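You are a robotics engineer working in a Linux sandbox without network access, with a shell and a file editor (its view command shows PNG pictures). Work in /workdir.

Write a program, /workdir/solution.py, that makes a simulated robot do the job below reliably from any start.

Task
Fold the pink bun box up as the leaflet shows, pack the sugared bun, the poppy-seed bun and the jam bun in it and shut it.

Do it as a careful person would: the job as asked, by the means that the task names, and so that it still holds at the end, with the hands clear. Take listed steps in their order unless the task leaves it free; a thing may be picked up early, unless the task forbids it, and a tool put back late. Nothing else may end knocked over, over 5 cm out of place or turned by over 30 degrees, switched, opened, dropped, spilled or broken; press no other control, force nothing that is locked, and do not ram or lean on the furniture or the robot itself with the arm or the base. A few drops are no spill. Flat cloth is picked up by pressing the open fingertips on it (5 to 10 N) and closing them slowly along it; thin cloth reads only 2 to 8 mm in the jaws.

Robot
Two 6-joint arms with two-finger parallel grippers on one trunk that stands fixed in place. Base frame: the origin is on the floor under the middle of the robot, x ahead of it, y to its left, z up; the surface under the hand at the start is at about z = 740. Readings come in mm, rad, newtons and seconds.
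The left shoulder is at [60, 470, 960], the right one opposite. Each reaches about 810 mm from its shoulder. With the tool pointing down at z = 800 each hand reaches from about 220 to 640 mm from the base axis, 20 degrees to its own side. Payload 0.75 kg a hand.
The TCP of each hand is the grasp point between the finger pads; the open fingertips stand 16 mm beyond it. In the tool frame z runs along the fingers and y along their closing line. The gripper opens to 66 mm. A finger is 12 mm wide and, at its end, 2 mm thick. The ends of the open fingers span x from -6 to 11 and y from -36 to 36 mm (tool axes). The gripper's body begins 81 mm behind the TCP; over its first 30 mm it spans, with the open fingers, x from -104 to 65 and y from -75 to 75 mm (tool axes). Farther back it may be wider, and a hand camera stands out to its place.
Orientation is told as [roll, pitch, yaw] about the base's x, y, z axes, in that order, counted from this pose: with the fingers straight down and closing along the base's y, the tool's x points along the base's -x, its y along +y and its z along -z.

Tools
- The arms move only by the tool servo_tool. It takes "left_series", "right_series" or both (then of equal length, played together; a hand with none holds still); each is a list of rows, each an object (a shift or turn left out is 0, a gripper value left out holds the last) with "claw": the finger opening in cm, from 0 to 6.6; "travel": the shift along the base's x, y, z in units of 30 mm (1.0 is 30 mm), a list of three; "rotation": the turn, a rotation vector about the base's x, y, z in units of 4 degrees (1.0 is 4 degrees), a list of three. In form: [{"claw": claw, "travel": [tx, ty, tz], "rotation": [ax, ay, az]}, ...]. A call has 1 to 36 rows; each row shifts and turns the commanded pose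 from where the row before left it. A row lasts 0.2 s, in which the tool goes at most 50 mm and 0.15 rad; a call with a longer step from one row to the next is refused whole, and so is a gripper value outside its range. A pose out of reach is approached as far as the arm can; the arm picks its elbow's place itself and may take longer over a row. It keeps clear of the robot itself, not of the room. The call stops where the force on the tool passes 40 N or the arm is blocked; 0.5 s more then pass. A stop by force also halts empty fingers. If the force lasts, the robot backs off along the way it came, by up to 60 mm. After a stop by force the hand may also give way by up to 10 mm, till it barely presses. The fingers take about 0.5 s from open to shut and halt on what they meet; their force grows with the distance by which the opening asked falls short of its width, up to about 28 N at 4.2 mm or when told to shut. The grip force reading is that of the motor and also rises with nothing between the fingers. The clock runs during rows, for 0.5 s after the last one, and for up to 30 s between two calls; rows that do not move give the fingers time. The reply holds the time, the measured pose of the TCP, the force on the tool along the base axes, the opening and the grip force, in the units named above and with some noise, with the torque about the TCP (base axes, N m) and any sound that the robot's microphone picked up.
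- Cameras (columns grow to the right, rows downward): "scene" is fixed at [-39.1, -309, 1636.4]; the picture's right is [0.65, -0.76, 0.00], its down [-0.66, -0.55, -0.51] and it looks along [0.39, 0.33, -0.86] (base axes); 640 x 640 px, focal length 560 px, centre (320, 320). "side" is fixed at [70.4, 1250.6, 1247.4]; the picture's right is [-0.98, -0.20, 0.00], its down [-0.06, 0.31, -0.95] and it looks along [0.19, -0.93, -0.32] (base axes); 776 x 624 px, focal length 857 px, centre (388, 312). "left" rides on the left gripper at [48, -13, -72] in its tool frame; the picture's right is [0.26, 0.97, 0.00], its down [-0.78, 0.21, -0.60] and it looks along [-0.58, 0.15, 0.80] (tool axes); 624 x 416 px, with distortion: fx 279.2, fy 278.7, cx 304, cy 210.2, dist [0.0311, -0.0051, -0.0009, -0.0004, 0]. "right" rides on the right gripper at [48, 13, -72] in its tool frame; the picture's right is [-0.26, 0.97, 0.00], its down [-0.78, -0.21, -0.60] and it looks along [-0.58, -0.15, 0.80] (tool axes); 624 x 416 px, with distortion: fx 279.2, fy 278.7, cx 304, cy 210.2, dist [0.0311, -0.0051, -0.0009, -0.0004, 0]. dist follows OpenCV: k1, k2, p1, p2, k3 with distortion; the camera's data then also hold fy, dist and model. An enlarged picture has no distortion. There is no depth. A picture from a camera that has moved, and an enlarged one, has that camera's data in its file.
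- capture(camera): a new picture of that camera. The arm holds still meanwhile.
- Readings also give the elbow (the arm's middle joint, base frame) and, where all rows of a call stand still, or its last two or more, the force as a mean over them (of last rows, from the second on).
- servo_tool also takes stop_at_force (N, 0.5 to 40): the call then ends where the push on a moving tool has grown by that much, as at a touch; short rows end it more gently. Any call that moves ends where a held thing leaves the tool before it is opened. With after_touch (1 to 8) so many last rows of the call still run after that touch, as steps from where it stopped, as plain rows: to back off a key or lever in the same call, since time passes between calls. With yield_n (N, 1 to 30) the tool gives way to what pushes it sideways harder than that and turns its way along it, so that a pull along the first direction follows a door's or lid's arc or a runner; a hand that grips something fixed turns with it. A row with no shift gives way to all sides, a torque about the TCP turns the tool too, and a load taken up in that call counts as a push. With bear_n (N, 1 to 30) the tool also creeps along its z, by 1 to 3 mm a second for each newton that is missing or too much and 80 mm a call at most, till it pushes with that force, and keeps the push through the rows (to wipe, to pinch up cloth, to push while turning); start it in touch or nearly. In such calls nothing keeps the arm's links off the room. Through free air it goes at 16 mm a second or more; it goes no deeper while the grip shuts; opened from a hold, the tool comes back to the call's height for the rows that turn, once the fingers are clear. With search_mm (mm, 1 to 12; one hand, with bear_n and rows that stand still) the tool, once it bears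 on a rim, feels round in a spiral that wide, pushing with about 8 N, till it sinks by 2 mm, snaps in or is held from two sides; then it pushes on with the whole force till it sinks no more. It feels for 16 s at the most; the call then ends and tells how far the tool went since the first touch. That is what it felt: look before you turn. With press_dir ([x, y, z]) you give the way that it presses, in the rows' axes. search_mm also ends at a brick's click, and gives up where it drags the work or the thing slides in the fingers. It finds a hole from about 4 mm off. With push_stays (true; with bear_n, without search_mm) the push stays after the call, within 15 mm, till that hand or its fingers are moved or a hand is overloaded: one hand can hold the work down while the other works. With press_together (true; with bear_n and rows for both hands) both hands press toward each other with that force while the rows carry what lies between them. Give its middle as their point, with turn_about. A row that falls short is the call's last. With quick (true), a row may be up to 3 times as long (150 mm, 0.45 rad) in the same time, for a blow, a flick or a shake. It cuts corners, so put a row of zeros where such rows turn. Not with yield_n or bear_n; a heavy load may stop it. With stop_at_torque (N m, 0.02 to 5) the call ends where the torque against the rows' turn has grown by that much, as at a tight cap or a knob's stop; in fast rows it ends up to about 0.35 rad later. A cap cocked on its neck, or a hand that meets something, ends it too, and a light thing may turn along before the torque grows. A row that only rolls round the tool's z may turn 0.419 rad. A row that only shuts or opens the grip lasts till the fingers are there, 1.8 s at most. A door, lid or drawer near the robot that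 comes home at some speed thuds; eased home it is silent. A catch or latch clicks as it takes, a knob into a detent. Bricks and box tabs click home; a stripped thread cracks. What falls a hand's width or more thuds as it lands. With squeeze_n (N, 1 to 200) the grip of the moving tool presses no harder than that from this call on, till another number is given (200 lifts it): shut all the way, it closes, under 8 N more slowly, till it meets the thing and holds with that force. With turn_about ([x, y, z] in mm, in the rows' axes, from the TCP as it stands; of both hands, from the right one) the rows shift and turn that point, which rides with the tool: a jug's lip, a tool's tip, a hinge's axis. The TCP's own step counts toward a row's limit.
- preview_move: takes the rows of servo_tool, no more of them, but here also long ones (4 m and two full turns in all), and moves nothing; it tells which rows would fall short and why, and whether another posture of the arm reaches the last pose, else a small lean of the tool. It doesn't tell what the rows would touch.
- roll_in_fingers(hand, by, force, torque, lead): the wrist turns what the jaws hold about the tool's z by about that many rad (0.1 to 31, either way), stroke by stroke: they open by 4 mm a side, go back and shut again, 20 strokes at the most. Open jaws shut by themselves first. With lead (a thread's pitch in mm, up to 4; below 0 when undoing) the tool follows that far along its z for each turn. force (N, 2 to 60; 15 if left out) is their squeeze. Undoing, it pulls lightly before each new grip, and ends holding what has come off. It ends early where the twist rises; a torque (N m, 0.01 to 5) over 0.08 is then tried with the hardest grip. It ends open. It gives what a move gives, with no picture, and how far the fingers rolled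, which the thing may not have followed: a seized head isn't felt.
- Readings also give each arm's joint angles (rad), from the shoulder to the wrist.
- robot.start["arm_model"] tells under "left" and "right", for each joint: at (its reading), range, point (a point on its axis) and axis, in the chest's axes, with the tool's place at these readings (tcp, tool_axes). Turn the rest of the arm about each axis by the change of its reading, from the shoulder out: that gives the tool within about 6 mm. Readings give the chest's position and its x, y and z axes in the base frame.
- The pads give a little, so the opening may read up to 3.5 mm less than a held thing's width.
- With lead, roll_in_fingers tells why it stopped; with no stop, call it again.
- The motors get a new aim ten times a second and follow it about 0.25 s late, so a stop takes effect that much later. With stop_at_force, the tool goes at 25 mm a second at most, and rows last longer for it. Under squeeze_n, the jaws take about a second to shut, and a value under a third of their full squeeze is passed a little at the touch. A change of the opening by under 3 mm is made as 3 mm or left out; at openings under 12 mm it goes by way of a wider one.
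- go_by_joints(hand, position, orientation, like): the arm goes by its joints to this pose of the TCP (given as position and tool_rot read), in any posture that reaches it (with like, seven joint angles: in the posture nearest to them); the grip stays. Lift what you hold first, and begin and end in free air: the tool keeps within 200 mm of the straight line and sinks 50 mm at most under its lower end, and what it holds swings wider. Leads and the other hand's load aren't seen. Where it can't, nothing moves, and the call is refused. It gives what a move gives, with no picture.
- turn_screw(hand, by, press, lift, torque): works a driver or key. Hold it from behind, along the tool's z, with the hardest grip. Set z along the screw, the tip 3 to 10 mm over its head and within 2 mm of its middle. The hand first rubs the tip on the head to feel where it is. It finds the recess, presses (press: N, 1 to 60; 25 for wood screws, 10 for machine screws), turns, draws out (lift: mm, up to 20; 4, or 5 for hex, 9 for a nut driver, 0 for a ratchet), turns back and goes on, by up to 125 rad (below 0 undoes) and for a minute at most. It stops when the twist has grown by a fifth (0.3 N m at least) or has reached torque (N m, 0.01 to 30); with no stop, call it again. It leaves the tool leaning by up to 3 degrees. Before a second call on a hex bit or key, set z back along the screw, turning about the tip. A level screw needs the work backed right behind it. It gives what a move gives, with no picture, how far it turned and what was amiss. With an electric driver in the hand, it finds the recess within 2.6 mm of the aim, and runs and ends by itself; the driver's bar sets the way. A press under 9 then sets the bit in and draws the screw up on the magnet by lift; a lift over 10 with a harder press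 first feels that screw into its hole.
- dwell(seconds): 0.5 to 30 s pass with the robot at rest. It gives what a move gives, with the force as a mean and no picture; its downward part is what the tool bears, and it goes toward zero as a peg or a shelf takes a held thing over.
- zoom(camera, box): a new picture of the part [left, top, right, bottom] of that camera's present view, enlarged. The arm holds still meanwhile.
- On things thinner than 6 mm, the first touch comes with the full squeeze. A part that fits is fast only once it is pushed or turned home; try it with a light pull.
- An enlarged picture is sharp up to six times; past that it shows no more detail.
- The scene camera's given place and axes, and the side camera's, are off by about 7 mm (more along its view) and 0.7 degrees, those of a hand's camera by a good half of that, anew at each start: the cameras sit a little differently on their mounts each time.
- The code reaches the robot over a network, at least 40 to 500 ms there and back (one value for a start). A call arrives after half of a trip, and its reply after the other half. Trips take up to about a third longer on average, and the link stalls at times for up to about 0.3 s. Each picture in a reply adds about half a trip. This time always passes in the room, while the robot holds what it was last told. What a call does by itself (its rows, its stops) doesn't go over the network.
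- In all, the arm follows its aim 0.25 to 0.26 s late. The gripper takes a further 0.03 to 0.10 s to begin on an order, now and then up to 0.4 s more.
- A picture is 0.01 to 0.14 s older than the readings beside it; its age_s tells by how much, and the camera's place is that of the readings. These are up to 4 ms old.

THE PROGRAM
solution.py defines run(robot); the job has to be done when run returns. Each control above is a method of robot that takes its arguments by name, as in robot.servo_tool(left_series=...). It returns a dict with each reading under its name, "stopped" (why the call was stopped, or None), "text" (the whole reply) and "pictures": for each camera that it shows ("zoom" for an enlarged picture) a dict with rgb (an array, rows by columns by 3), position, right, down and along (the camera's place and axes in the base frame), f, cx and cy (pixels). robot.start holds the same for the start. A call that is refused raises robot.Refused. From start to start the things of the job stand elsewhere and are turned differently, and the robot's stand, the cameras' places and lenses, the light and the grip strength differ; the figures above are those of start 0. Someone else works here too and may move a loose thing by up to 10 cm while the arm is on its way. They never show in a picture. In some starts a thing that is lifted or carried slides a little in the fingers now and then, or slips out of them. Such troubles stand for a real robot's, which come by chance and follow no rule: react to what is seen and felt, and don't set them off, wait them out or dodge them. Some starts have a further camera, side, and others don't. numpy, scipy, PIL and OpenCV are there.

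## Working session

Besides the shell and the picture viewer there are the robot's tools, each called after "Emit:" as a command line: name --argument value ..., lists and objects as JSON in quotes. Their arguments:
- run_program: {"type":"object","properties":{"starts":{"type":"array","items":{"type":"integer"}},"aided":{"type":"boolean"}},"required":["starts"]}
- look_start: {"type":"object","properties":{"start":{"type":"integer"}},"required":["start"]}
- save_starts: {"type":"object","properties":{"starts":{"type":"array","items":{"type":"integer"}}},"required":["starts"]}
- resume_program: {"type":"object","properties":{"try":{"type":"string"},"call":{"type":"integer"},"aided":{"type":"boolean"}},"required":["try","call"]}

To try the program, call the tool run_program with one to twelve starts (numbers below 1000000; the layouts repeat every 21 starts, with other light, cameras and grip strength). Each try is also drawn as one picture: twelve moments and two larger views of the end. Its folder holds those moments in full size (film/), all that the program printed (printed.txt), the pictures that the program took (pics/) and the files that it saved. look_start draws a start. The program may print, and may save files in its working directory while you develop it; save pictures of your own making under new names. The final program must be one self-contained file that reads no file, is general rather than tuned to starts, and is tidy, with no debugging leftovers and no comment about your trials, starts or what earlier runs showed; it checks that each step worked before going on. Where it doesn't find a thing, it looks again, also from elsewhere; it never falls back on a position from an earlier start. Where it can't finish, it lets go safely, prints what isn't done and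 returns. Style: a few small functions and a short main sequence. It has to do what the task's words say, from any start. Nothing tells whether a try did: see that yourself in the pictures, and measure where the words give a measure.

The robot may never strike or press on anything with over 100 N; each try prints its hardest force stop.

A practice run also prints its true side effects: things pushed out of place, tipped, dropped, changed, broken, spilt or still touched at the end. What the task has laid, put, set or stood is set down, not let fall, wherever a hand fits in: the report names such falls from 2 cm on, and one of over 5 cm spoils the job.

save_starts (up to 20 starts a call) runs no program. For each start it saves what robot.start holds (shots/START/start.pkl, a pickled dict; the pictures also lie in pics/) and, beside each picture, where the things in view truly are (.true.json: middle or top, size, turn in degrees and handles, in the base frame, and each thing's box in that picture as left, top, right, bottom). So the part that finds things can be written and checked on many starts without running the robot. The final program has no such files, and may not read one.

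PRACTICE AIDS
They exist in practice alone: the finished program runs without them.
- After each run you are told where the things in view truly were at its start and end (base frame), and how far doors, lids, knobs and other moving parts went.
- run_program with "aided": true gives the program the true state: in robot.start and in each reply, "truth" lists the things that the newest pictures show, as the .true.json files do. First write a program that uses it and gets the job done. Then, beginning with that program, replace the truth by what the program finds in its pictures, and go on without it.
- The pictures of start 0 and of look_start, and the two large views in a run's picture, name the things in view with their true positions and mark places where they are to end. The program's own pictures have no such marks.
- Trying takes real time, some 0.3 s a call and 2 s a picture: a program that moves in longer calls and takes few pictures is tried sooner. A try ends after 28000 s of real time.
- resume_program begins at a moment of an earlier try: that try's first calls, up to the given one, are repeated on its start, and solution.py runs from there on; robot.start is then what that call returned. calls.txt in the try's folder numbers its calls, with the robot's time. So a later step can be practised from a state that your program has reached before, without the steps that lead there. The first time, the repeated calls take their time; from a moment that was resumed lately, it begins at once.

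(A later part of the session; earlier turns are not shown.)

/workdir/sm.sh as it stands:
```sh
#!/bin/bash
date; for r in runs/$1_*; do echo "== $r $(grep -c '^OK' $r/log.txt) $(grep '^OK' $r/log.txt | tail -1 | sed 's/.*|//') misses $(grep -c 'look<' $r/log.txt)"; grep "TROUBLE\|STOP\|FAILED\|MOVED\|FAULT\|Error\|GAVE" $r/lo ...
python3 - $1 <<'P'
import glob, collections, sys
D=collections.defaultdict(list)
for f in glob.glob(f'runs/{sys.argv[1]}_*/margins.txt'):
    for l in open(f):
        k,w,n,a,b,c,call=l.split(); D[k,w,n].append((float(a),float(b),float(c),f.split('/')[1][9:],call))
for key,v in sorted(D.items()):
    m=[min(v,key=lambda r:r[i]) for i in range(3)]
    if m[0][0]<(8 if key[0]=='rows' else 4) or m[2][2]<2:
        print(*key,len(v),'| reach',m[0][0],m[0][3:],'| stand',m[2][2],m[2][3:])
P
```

Emit:
run_program --starts '[325,332,257,8,18,47]' --aided true

```text
start 325: the program ran to its end; ended at 1519 s after 846 calls; force stops 0; side effects: none; picture: runs/115_start325/film.png
truly, at the start (base frame, mm): pink bun box middle [320.0, 189.0, 741.0], turned -112.0 degrees; sugared bun middle [425.0, -267.0, 762.0], turned -126.0 degrees; pink bun box inside top [324.0, 188.0, 742.0], turned -112.0 degrees; poppy-seed bun middle [357.0, -216.0, 762.0], turned -57.0 degrees; jam bun middle [289.0, -165.0, 762.0], turned 14.0 degrees; bun platter middle [357.0, -216.0, 745.0], turned 54.0 degrees; pink bun box back wall middle [399.0, 157.0, 741.0], turned to -0.0 degrees (shut 90.0, open 0.0); pink bun box right outer wall middle [269.0, 62.0, 741.0], turned to -0.0 degrees (shut 90.0, open 0.0); pink bun box right back ear middle [349.0, 40.0, 741.0], turned to 0.0 degrees (shut 90.0, open 0.0); pink bun box right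 wall top middle [256.0, 31.0, 741.0], turned to 0.0 degrees (shut 90.0, open 0.0); pink bun box front wall middle [242.0, 221.0, 741.0], turned to 0.0 degrees (shut 90.0, open 0.0); pink bun box right front ear middle [196.0, 102.0, 741.0], turned to -0.0 degrees (shut 90.0, open 0.0); pink bun box lid middle [476.0, 126.0, 741.0], turned to -0.0 degrees (shut 90.0, open 0.0); pink bun box right inner wall middle [244.0, 1.0, 741.0], turned to 0.0 degrees (shut 90.0, open 0.0); pink bun box right lid wing middle [432.0, 14.0, 741.0], turned to 0.0 degrees (shut 90.0, open 0.0); bun box leaflet middle [698.0, -169.0, 883.0], turned -107.0 degrees
truly, at the end (base frame, mm): pink bun box middle [359.0, 61.0, 741.0], turned -96.0 degrees; sugared bun middle [387.0, 118.0, 754.0], turned -140.0 degrees; pink bun box inside top [363.0, 60.0, 742.0], turned -96.0 degrees; poppy-seed bun middle [370.0, -1.0, 754.0], turned -70.0 degrees; jam bun middle [361.0, 61.0, 754.0], turned 60.0 degrees; checked towel middle [319.0, 622.0, 760.0], its own corners [[289.0, 691.0, 741.0], [413.0, 641.0, 741.0], [435.0, 547.0, 741.0], [216.0, 602.0, 742.0]], 22% lying open
truly, parts that move: pink bun box back wall turns from 90 (shut) to 0 (open) degrees: -0 at the start, -0.1 to 91.2 on the way, 91.1 at the end; pink bun box right outer wall turns from 90 (shut) to 0 (open) degrees: -0 at the start, -0.1 to 90.4 on the way, 89.6 at the end; pink bun box right back ear turns from 90 (shut) to 0 (open) degrees: 0 at the start, 0 to 165.9 on the way, 89.5 at the end; pink bun box right wall top turns from 90 (shut) to 0 (open) degrees: 0 at the start, -0.3 to 89.5 on the way, 87.7 at the end; pink bun box front wall turns from 90 (shut) to 0 (open) degrees: 0 at the start, 0 to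 150.1 on the way, 89.3 at the end; pink bun box right front ear turns from 90 (shut) to 0 (open) degrees: -0 at the start, -27.7 to 168.5 on the way, 89.5 at the end; pink bun box lid turns from 90 (shut) to 0 (open) degrees: -0 at the start, -4.4 to 91.1 on the way, 91.1 at the end; pink bun box right inner wall turns from 90 (shut) to 0 (open) degrees: 0 at the start, -0.3 to 156 on the way, 91.6 at the end

start 332: the program ran to its end; ended at 1754 s after 920 calls; force stops 0; side effects: none; picture: runs/115_start332/film.png
truly, at the start (base frame, mm): pink bun box middle [292.0, 184.0, 741.0], turned -72.0 degrees; sugared bun middle [419.0, -98.0, 762.0], turned 16.0 degrees; pink bun box inside top [296.0, 185.0, 742.0], turned -72.0 degrees; poppy-seed bun middle [442.0, -180.0, 762.0], turned 86.0 degrees; jam bun middle [465.0, -262.0, 762.0], turned 156.0 degrees; bun platter middle [442.0, -180.0, 745.0], turned -164.0 degrees; pink bun box right outer wall middle [335.0, 54.0, 741.0], turned to -0.0 degrees (shut 90.0, open 0.0); pink bun box right back ear middle [410.0, 89.0, 741.0], turned to 0.0 degrees (shut 90.0, open 0.0); pink bun box right wall top middle [345.0, 22.0, 741.0], turned to 0.0 degrees (shut 90.0, open 0.0); pink bun box back wall middle [372.0, 210.0, 741.0], turned to -0.0 degrees (shut 90.0, open 0.0); pink bun box right front ear middle [253.0, 37.0, 741.0], turned to -0.0 degrees (shut 90.0, open 0.0); pink bun box right inner wall middle [356.0, -9.0, 741.0], turned to 0.0 degrees (shut 90.0, open 0.0); pink bun box front wall middle [212.0, 157.0, 741.0], turned to 0.0 degrees (shut 90.0, open 0.0); pink bun box right lid wing middle [490.0, 122.0, 741.0], turned to 0.0 degrees (shut 90.0, open 0.0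); pink bun box lid middle [451.0, 237.0, 741.0], turned to -0.0 degrees (shut 90.0, open 0.0); bun box leaflet middle [691.0, -122.0, 883.0], turned -92.0 degrees
truly, at the end (base frame, mm): pink bun box middle [358.0, 55.0, 741.0], turned -103.0 degrees; sugared bun middle [394.0, 112.0, 754.0], turned 13.0 degrees; pink bun box inside top [362.0, 55.0, 742.0], turned -103.0 degrees; poppy-seed bun middle [365.0, -3.0, 754.0], turned 68.0 degrees; jam bun middle [360.0, 59.0, 754.0], turned 140.0 degrees; checked towel middle [319.0, 622.0, 760.0], its own corners [[289.0, 691.0, 741.0], [413.0, 641.0, 741.0], [435.0, 547.0, 741.0], [216.0, 602.0, 742.0]], 22% lying open
truly, parts that move: pink bun box right outer wall turns from 90 (shut) to 0 (open) degrees: -0 at the start, -0.5 to 90.4 on the way, 89.6 at the end; pink bun box right back ear turns from 90 (shut) to 0 (open) degrees: 0 at the start, 0 to 171.6 on the way, 89.5 at the end; pink bun box right wall top turns from 90 (shut) to 0 (open) degrees: 0 at the start, -2.9 to 90.3 on the way, 88.2 at the end; pink bun box back wall turns from 90 (shut) to 0 (open) degrees: -0 at the start, -0.2 to 91.2 on the way, 91.2 at the end; pink bun box right front ear turns from 90 (shut) to 0 (open) degrees: -0 at the start, -37.2 to 168.6 on the way, 89.5 at the end; pink bun box right inner wall turns from 90 (shut) to 0 (open) degrees: 0 at the start, -0.3 to 155.9 on the way, 91.1 at the end; pink bun box front wall turns from 90 (shut) to 0 (open) degrees: 0 at the start, 0 to 150.9 on the way, 89.2 at the end; pink bun box right lid wing turns from 90 (shut) to 0 (open) degrees: 0 at the start, 0 to 172 on the way, 103.2 at the end

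start 257: the program ran to its end; ended at 1918 s after 942 calls; force stops 0; side effects: none; picture: runs/115_start257/film.png
truly, at the start (base frame, mm): pink bun box middle [301.0, 163.0, 741.0], turned -117.0 degrees; sugared bun middle [413.0, -176.0, 762.0], turned 8.0 degrees; pink bun box inside top [305.0, 161.0, 742.0], turned -117.0 degrees; poppy-seed bun middle [426.0, -260.0, 762.0], turned 78.0 degrees; jam bun middle [438.0, -344.0, 762.0], turned 148.0 degrees; pink bun box back wall middle [377.0, 125.0, 741.0], turned to -0.0 degrees (shut 90.0, open 0.0); pink bun box right back ear middle [318.0, 12.0, 741.0], turned to 0.0 degrees (shut 90.0, open 0.0); pink bun box lid middle [451.0, 87.0, 741.0], turned to -0.0 degrees (shut 90.0, open 0.0); bun platter middle [426.0, -260.0, 745.0], turned -172.0 degrees; pink bun box right outer wall middle [239.0, 41.0, 741.0], turned to -0.0 degrees (shut 90.0, open 0.0); pink bun box right lid wing middle [397.0, -21.0, 741.0], turned to 0.0 degrees (shut 90.0, open 0.0); pink bun box right wall top middle [224.0, 11.0, 741.0], turned to 0.0 degrees (shut 90.0, open 0.0); pink bun box front wall middle [226.0, 201.0, 741.0], turned to 0.0 degrees (shut 90.0, open 0.0); pink bun box left back ear middle [433.0, 239.0, 741.0], turned to 0.0 degrees (shut 90.0, open 0.0); pink bun box right inner wall middle [209.0, -18.0, 741.0], turned to 0.0 degrees (shut 90.0, open 0.0); pink bun box right front ear middle [170.0, 87.0, 741.0], turned to -0.0 degrees (shut 90.0, open 0.0)
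truly, at the end (base frame, mm): pink bun box middle [340.0, 57.0, 741.0], turned -110.0 degrees; sugared bun middle [376.0, 107.0, 754.0], turned -30.0 degrees; pink bun box inside top [343.0, 56.0, 742.0], turned -110.0 degrees; poppy-seed bun middle [338.0, -4.0, 754.0], turned 69.0 degrees; jam bun middle [337.0, 59.0, 754.0], turned 124.0 degrees; checked towel middle [319.0, 572.0, 760.0], its own corners [[289.0, 641.0, 741.0], [413.0, 591.0, 741.0], [435.0, 497.0, 741.0], [216.0, 552.0, 742.0]], 22% lying open
truly, parts that move: pink bun box back wall turns from 90 (shut) to 0 (open) degrees: -0 at the start, -0.2 to 91.2 on the way, 91.2 at the end; pink bun box right back ear turns from 90 (shut) to 0 (open) degrees: 0 at the start, 0 to 170 on the way, 89.5 at the end; pink bun box lid turns from 90 (shut) to 0 (open) degrees: -0 at the start, -5.2 to 67.6 on the way, 39.3 at the end; pink bun box right outer wall turns from 90 (shut) to 0 (open) degrees: -0 at the start, -0.1 to 90.4 on the way, 89.6 at the end; pink bun box right lid wing turns from 90 (shut) to 0 (open) degrees: 0 at the start, 0 to 172 on the way, 103.2 at the end; pink bun box right wall top turns from 90 (shut) to 0 (open) degrees: 0 at the start, -0.2 to 93.3 on the way, 91.3 at the end; pink bun box front wall turns from 90 (shut) to 0 (open) degrees: 0 at the start, 0 to 150.3 on the way, 89.4 at the end; pink bun box left back ear turns from 90 (shut) to 0 (open) degrees: 0 at the start, 0 to 166.8 on the way, 89.5 at the end

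start 8: the program ran to its end; ended at 1729 s after 888 calls; force stops 1, the hardest at 40 N; side effects: none; picture: runs/115_start8/film.png
truly, at the start (base frame, mm): pink bun box middle [264.0, 301.0, 741.0], turned -71.0 degrees; sugared bun middle [503.0, -137.0, 762.0], turned -79.0 degrees; pink bun box inside top [268.0, 302.0, 742.0], turned -71.0 degrees; poppy-seed bun middle [419.0, -153.0, 762.0], turned -9.0 degrees; jam bun middle [336.0, -170.0, 762.0], turned 61.0 degrees; bun platter middle [419.0, -153.0, 745.0], turned 101.0 degrees; pink bun box right inner wall middle [332.0, 109.0, 741.0], turned to 0.0 degrees (shut 90.0, open 0.0); pink bun box right wall top middle [321.0, 140.0, 741.0], turned to 0.0 degrees (shut 90.0, open 0.0); pink bun box right back ear middle [385.0, 208.0, 741.0], turned to 0.0 degrees (shut 90.0, open 0.0); pink bun box right outer wall middle [310.0, 171.0, 741.0], turned to -0.0 degrees (shut 90.0, open 0.0); pink bun box back wall middle [344.0, 329.0, 741.0], turned to -0.0 degrees (shut 90.0, open 0.0); pink bun box right front ear middle [228.0, 154.0, 741.0], turned to -0.0 degrees (shut 90.0, open 0.0); pink bun box right lid wing middle [464.0, 243.0, 741.0], turned to 0.0 degrees (shut 90.0, open 0.0); pink bun box lid middle [423.0, 356.0, 741.0], turned to -0.0 degrees (shut 90.0, open 0.0); pink bun box front wall middle [185.0, 273.0, 741.0], turned to 0.0 degrees (shut 90.0, open 0.0); pink bun box tuck flap middle [499.0, 383.0, 741.0], turned to -0.0 degrees (shut 90.0, open 0.0)
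truly, at the end (base frame, mm): pink bun box middle [341.0, 71.0, 741.0], turned -93.0 degrees; sugared bun middle [363.0, 128.0, 754.0], turned -90.0 degrees; pink bun box inside top [345.0, 71.0, 742.0], turned -93.0 degrees; poppy-seed bun middle [357.0, 10.0, 754.0], turned -47.0 degrees; jam bun middle [342.0, 71.0, 754.0], turned 51.0 degrees; checked towel middle [319.0, 672.0, 760.0], its own corners [[289.0, 741.0, 741.0], [413.0, 691.0, 741.0], [435.0, 597.0, 741.0], [216.0, 652.0, 742.0]], 22% lying open
truly, parts that move: pink bun box right inner wall turns from 90 (shut) to 0 (open) degrees: 0 at the start, -0.5 to 155.7 on the way, 90.7 at the end; pink bun box right wall top turns from 90 (shut) to 0 (open) degrees: 0 at the start, -0.2 to 93.2 on the way, 88.7 at the end; pink bun box right back ear turns from 90 (shut) to 0 (open) degrees: 0 at the start, 0 to 170.3 on the way, 89.5 at the end; pink bun box right outer wall turns from 90 (shut) to 0 (open) degrees: -0 at the start, -0.1 to 90.3 on the way, 89.6 at the end; pink bun box back wall turns from 90 (shut) to 0 (open) degrees: -0 at the start, -0.1 to 91.2 on the way, 91.2 at the end; pink bun box right front ear turns from 90 (shut) to 0 (open) degrees: -0 at the start, -25.2 to 170.2 on the way, 89.5 at the end; pink bun box right lid wing turns from 90 (shut) to 0 (open) degrees: 0 at the start, 0 to 172 on the way, 103.2 at the end; pink bun box lid turns from 90 (shut) to 0 (open) degrees: -0 at the start, -4.8 to 91 on the way, 91 at the end

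start 18: the program ran to its end; ended at 1926 s after 1030 calls; force stops 0; side effects: none; picture: runs/115_start18/film.png
truly, at the start (base frame, mm): pink bun box middle [386.0, 114.0, 741.0], turned -123.0 degrees; sugared bun middle [573.0, -300.0, 762.0], turned -127.0 degrees; pink bun box inside top [390.0, 112.0, 742.0], turned -123.0 degrees; poppy-seed bun middle [505.0, -249.0, 762.0], turned -57.0 degrees; jam bun middle [436.0, -199.0, 762.0], turned 13.0 degrees; pink bun box back wall middle [458.0, 69.0, 741.0], turned to -0.0 degrees (shut 90.0, open 0.0); pink bun box front wall middle [316.0, 160.0, 741.0], turned to 0.0 degrees (shut 90.0, open 0.0); pink bun box left outer wall middle [460.0, 230.0, 741.0], turned to -0.0 degrees (shut 90.0, open 0.0); pink bun box left back ear middle [525.0, 177.0, 741.0], turned to 0.0 degrees (shut 90.0, open 0.0); pink bun box left front ear middle [385.0, 266.0, 741.0], turned to -0.0 degrees (shut 90.0, open 0.0); pink bun box right outer wall middle [313.0, -1.0, 741.0], turned to -0.0 degrees (shut 90.0, open 0.0); pink bun box left wall top middle [478.0, 258.0, 741.0], turned to 0.0 degrees (shut 90.0, open 0.0); pink bun box right back ear middle [388.0, -37.0, 741.0], turned to 0.0 degrees (shut 90.0, open 0.0); pink bun box right front ear middle [248.0, 52.0, 741.0], turned to -0.0 degrees (shut 90.0, open 0.0); pink bun box lid middle [528.0, 24.0, 741.0], turned to -0.0 degrees (shut 90.0, open 0.0); pink bun box right wall top middle [295.0, -29.0, 741.0], turned to 0.0 degrees (shut 90.0, open 0.0)
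truly, at the end (base frame, mm): pink bun box middle [353.0, 44.0, 741.0], turned -96.0 degrees; sugared bun middle [380.0, 102.0, 754.0], turned -121.0 degrees; pink bun box inside top [357.0, 44.0, 742.0], turned -96.0 degrees; poppy-seed bun middle [365.0, -15.0, 754.0], turned -64.0 degrees; jam bun middle [352.0, 47.0, 754.0], turned 3.0 degrees
truly, parts that move: pink bun box back wall turns from 90 (shut) to 0 (open) degrees: -0 at the start, -0.2 to 91.2 on the way, 91.2 at the end; pink bun box front wall turns from 90 (shut) to 0 (open) degrees: 0 at the start, 0 to 150.3 on the way, 89.2 at the end; pink bun box left outer wall turns from 90 (shut) to 0 (open) degrees: -0 at the start, -0.2 to 90.6 on the way, 89.6 at the end; pink bun box left back ear turns from 90 (shut) to 0 (open) degrees: 0 at the start, 0 to 170.1 on the way, 89.6 at the end; pink bun box left front ear turns from 90 (shut) to 0 (open) degrees: -0 at the start, -27.7 to 172 on the way, 89.5 at the end; pink bun box right outer wall turns from 90 (shut) to 0 (open) degrees: -0 at the start, -0.2 to 90.5 on the way, 89.6 at the end; pink bun box left wall top turns from 90 (shut) to 0 (open) degrees: 0 at the start, -0.4 to 87.6 on the way, 86.1 at the end; pink bun box right back ear turns from 90 (shut) to 0 (open) degrees: 0 at the start, 0 to 167.6 on the way, 89.5 at the end

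start 47: the program ran to its end; ended at 1759 s after 930 calls; force stops 0; side effects: none; picture: runs/115_start47/film.png
truly, at the start (base frame, mm): pink bun box middle [301.0, 163.0, 741.0], turned -117.0 degrees; sugared bun middle [413.0, -176.0, 762.0], turned 8.0 degrees; pink bun box inside top [305.0, 161.0, 742.0], turned -117.0 degrees; poppy-seed bun middle [426.0, -260.0, 762.0], turned 78.0 degrees; jam bun middle [438.0, -344.0, 762.0], turned 148.0 degrees; pink bun box back wall middle [377.0, 125.0, 741.0], turned to -0.0 degrees (shut 90.0, open 0.0); pink bun box right back ear middle [318.0, 12.0, 741.0], turned to 0.0 degrees (shut 90.0, open 0.0); pink bun box lid middle [451.0, 87.0, 741.0], turned to -0.0 degrees (shut 90.0, open 0.0); pink bun box right outer wall middle [239.0, 41.0, 741.0], turned to -0.0 degrees (shut 90.0, open 0.0); pink bun box right lid wing middle [397.0, -21.0, 741.0], turned to 0.0 degrees (shut 90.0, open 0.0); bun platter middle [426.0, -260.0, 745.0], turned -172.0 degrees; pink bun box right wall top middle [224.0, 11.0, 741.0], turned to 0.0 degrees (shut 90.0, open 0.0); pink bun box front wall middle [226.0, 201.0, 741.0], turned to 0.0 degrees (shut 90.0, open 0.0); pink bun box left back ear middle [433.0, 239.0, 741.0], turned to 0.0 degrees (shut 90.0, open 0.0); pink bun box right inner wall middle [209.0, -18.0, 741.0], turned to 0.0 degrees (shut 90.0, open 0.0); pink bun box right front ear middle [170.0, 87.0, 741.0], turned to -0.0 degrees (shut 90.0, open 0.0)
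truly, at the end (base frame, mm): pink bun box middle [349.0, 59.0, 741.0], turned -95.0 degrees; sugared bun middle [381.0, 118.0, 754.0], turned -18.0 degrees; pink bun box inside top [353.0, 59.0, 742.0], turned -95.0 degrees; poppy-seed bun middle [363.0, -1.0, 754.0], turned 83.0 degrees; jam bun middle [352.0, 60.0, 754.0], turned 138.0 degrees; checked towel middle [319.0, 572.0, 760.0], its own corners [[289.0, 641.0, 741.0], [413.0, 591.0, 741.0], [435.0, 497.0, 741.0], [216.0, 552.0, 742.0]], 22% lying open
truly, parts that move: pink bun box back wall turns from 90 (shut) to 0 (open) degrees: -0 at the start, -0.2 to 91.2 on the way, 91.2 at the end; pink bun box right back ear turns from 90 (shut) to 0 (open) degrees: 0 at the start, 0 to 171.9 on the way, 89.5 at the end; pink bun box lid turns from 90 (shut) to 0 (open) degrees: -0 at the start, -4.9 to 91.1 on the way, 91.1 at the end; pink bun box right outer wall turns from 90 (shut) to 0 (open) degrees: -0 at the start, -0.1 to 90.4 on the way, 89.6 at the end; pink bun box right lid wing turns from 90 (shut) to 0 (open) degrees: 0 at the start, 0 to 172 on the way, 103.2 at the end; pink bun box right wall top turns from 90 (shut) to 0 (open) degrees: 0 at the start, -0.3 to 90.9 on the way, 89.1 at the end; pink bun box front wall turns from 90 (shut) to 0 (open) degrees: 0 at the start, 0 to 149.3 on the way, 89.2 at the end; pink bun box left back ear turns from 90 (shut) to 0 (open) degrees: 0 at the start, 0 to 164.1 on the way, 89.5 at the end
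```

```bash
cd /workdir; W=260 ./sm.sh 115; tail -40 runs/115_start257/log.txt | cut -c1-260
```

```text
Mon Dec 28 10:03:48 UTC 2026
== runs/115_start18 15  err[-1.  1.  0.]  misses 5
  TROUBLE 70 locate<drag<arrange the box was moved | [371. 174. 741.] -15 t0 
== runs/115_start257 14  err[ 3. -0.  0.]  misses 0
  TROUBLE 865 press_lid<shut_lid the lid does not go down | [356.  48. 741.] -15 t0 front=84 back=84 lid=68 tuck=89 lw=96 lbe?=90 lfe?=90 lo?=90 lt?=86 li?=93 rw=103 rbe=89 rfe=89 ro=90 rt=92 ri=88
  TROUBLE 893 travel<travel<take_right_wing the right hand cannot reach its work | [340.  57. 741.] -20 t0 front?=89 back?=91 lid?=39 tuck?=61 lw?=96 lbe?=90 lfe?=90 lo?=90 lt?=86 li?=94 rw?=103 rbe?=90 rfe?=90 ro?=90 rt?=91 ri?=88
  TROUBLE 910 travel<travel<take_right_wing the right hand cannot reach its work | [340.  57. 741.] -20 t0 front?=89 back?=91 lid?=39 tuck?=61 lw?=96 lbe?=90 lfe?=90 lo?=90 lt?=86 li?=94 rw?=103 rbe?=90 rfe?=90 ro?=90 rt?=91 ri?=88
  TROUBLE 927 travel<travel<take_right_wing the right hand cannot reach its work | [340.  57. 741.] -20 t0 front?=89 back?=91 lid?=39 tuck?=61 lw?=96 lbe?=90 lfe?=90 lo?=90 lt?=86 li?=94 rw?=103 rbe?=90 rfe?=90 ro?=90 rt?=91 ri?=88
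  TROUBLE 942 travel<travel<take_right_wing the right hand cannot reach its work | [340.  57. 741.] -20 t0 front?=89 back?=91 lid?=39 tuck?=61 lw?=96 lbe?=90 lfe?=90 lo?=90 lt?=86 li?=94 rw?=103 rbe?=90 rfe?=90 ro?=90 rt?=91 ri?=88
FAILED 14 shut the lid
== runs/115_start325 15  err[ 4. -2. -0.]  misses 2
== runs/115_start332 15  err[1. 3. 0.]  misses 6
== runs/115_start47 15  err[ 2. -0.  0.]  misses 1
== runs/115_start8 15  err[ 3. -1. -0.]  misses 3
  STOP 227 row 1 (left hand): the force on the tool passed its limit at 40 N (the readings [-1. -2.  4.] [-0. -0. -0.]
  TROUBLE 863 check<press_lid<shut_lid the lid does not stay folded | [341.  71. 741.] -3 t0 front=89 back?=91 lid=91 tuck=89 lw?=96 lbe?=90 lfe?=90 lo?=90 lt=89 li?=90 rw=103 rbe=90 rfe=90 ro=90 rt=89 ri=91
first choose_grasp<pack_bun right 18 | reach 3.0 ('332', '703') | stand 13.0 ('332', '703')
first sweep_over<fold_back_ear right 6 | reach 3.0 ('332', '343') | stand 141.0 ('257', '335')
rows move<lead_tuck_in<shut_lid right 102 | reach 166.0 ('325', '802') | stand -9.0 ('332', '900')
rows move<let_go<park right 79 | reach 23.0 ('257', '321') | stand -16.0 ('257', '873')
rows move<rise<station right 254 | reach 14.0 ('18', '486') | stand -9.0 ('332', '916')
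travel take_right_wing<shut_lid right 4 | reach -3.0 ('257', '893') | stand -20.0 ('257', '910')
   find 37 3 sugared[1. 2. 0.] poppy-seed[3. 2. 0.] jam[3. 3. 0.]
OK 0 c=44 t=79 [301. 163. 741.] -27 t0  | err[ 1. -0.  1.]  [353. 176.   0.] [341.  58.   0.]
OK 1 c=258 t=514 [362. 195. 741.] -3 t0 front?=15 lbe?=18 rbe?=21 ri?=16 | err[2. 1. 1.] 
OK 2 c=292 t=591 [365. 199. 741.] -3 t0 front?=89 lbe?=18 lfe?=-13 rbe?=21 rfe?=-13 ri?=16 | err[ 0. -3.  0.] 
OK 3 c=327 t=661 [366. 200. 741.] -3 t0 front?=89 lbe?=93 lfe?=-13 rbe?=21 rfe?=-13 ri?=16 | err[ 2. -0.  0.] 
OK 4 c=358 t=728 [368. 199. 741.] -3 t0 front?=89 lbe?=93 lfe?=-13 rbe?=94 rfe?=-13 ri?=16 | err[0. 1. 0.] 
OK 5 c=390 t=790 [368. 199. 741.] -3 t0 front?=90 lbe?=93 lfe?=-13 rbe?=94 rfe?=90 ri?=16 | err[2. 1. 1.] 
OK 6 c=445 t=903 [372. 198. 741.] -2 t0 front?=89 lbe?=93 lfe?=-13 rbe?=94 rfe?=89 ro?=28 rt?=6 ri?=92 | err[1. 1. 0.] 
  TEXT 995.8 heard: click, click
OK 7 c=502 t=1032 [378. 194. 741.] -5 t0 front?=89 back?=85 lbe?=90 lfe?=-13 rbe?=90 rfe?=90 ro?=90 rt?=93 ri?=87 | err[0. 1. 0.] 
OK 8 c=560 t=1144 [339.  58. 741.] -1 t0 front?=91 back?=85 lbe?=90 lfe?=90 rbe?=90 rfe?=90 ro?=90 rt?=93 ri?=88 | err[2. 0. 1.] 
OK 9 c=638 t=1308 [339.  59. 741.] -1 t0 front?=91 back?=86 lbe?=90 lfe?=90 lo?=40 lt?=10 li?=92 rbe?=90 rfe?=90 ro?=90 rt?=93 ri?=87 | err[ 3. -4.  0.] 
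  TEXT 1393.4 heard: click, click
OK 10 c=693 t=1425 [338.  58. 741.] -1 t0 front?=90 back?=89 lbe?=90 lfe?=90 lo?=90 lt?=86 li?=93 rbe?=90 rfe?=90 ro?=90 rt?=93 ri?=87 | err[2. 0. 0.] 
   find 693 3 sugared[2. 0. 0.] poppy-seed[4. 2. 0.] jam[6. 2. 0.]
   bun sugared [ 413. -176.  762.] coarse [2. 0. 0.] fine [4. 0. 0.] inbox [  76. -233.   22.]
   bun sugared [352. 117. 754.] coarse [ 5. -3. -0.] fine [ 2. -0. -0.] inbox [10. 59. 14.]
OK 11 c=727 t=1494 [338.  58. 741.] -1 t0 front?=90 back?=89 lbe?=90 lfe?=90 lo?=90 lt?=86 li?=93 rbe?=90 rfe?=90 ro?=90 rt?=93 ri?=87 | err[ 3. -0.  0.] 
   find 727 3 poppy-seed[4. 0. 0.] jam[6. 2. 0.]
   bun poppy-seed [ 426. -260.  762.] coarse [4. 0. 0.] fine [3. 0. 0.] inbox [  90. -316.   22.]
   bun poppy-seed [354.   0. 754.] coarse [ 1.  2. -0.] fine [ 3. -0. -0.] inbox [ 14. -58.  14.]
OK 12 c=759 t=1558 [338.  58. 741.] -1 t0 front?=90 back?=89 lbe?=90 lfe?=90 lo?=90 lt?=86 li?=93 rbe?=90 rfe?=90 ro?=90 rt?=93 ri?=87 | err[ 3. -0.  0.] 
   find 759 3 poppy-seed[ 2. -2.  8.] jam[4. 2. 0.]
   bun jam [ 438. -344.  762.] coarse [4. 2. 0.] fine [4. 0. 0.] inbox [ 104. -400.   22.]
   bun jam [333.  58. 754.] coarse [ 5. -0. -0.] fine [ 2.  0. -0.] inbox [-8.  0. 14.]
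OK 13 c=795 t=1631 [338.  58. 741.] -1 t0 front?=90 back?=89 lbe?=90 lfe?=90 lo?=90 lt?=86 li?=93 rbe?=90 rfe?=90 ro?=90 rt?=93 ri?=87 | err[ 3. -0.  0.] 
  TROUBLE 865 press_lid<shut_lid the lid does not go down | [356.  48. 741.] -15 t0 front=84 back=84 lid=68 tuck=89 lw=96 lbe?=90 lfe?=90 lo?=90 lt?=86 li?=93 rw=103 rbe=89 rfe=89 ro=90 rt=92 ri=88
  TEXT 1770.2 left hand out of reach, approached as far as the arm can: row 1 (row 1: the arm can't take that pose from this posture; short by 0.0 mm and 0.052 rad)
   SEARCH<review 893 3s [342.  57. -20.] err[ 2. -0. -0.] 
  TROUBLE 893 travel<travel<take_right_wing the right hand cannot reach its work | [340.  57. 741.] -20 t0 front?=89 back?=91 lid?=39 tuck?=61 lw?=96 lbe?=90 lfe?=90 lo?=90 lt?=86 li?=94 rw?=103 rbe?=90 rfe?=90 ro?=90 rt?=91 ri?=88
   SEARCH<review 910 3s [342.  57. -20.] err[ 2.  0. -0.] 
  TROUBLE 910 travel<travel<take_right_wing the right hand cannot reach its work | [340.  57. 741.] -20 t0 front?=89 back?=91 lid?=39 tuck?=61 lw?=96 lbe?=90 lfe?=90 lo?=90 lt?=86 li?=94 rw?=103 rbe?=90 rfe?=90 ro?=90 rt?=91 ri?=88
   SEARCH<review 927 3s [342.  57. -20.] err[2. 0. 0.] 
  TROUBLE 927 travel<travel<take_right_wing the right hand cannot reach its work | [340.  57. 741.] -20 t0 front?=89 back?=91 lid?=39 tuck?=61 lw?=96 lbe?=90 lfe?=90 lo?=90 lt?=86 li?=94 rw?=103 rbe?=90 rfe?=90 ro?=90 rt?=91 ri?=88
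   SEARCH<review 942 3s [342.  57. -20.] err[ 2.  0. -0.] 
  TROUBLE 942 travel<travel<take_right_wing the right hand cannot reach its work | [340.  57. 741.] -20 t0 front?=89 back?=91 lid?=39 tuck?=61 lw?=96 lbe?=90 lfe?=90 lo?=90 lt?=86 li?=94 rw?=103 rbe?=90 rfe?=90 ro?=90 rt?=91 ri?=88
FAILED 14 shut the lid
```

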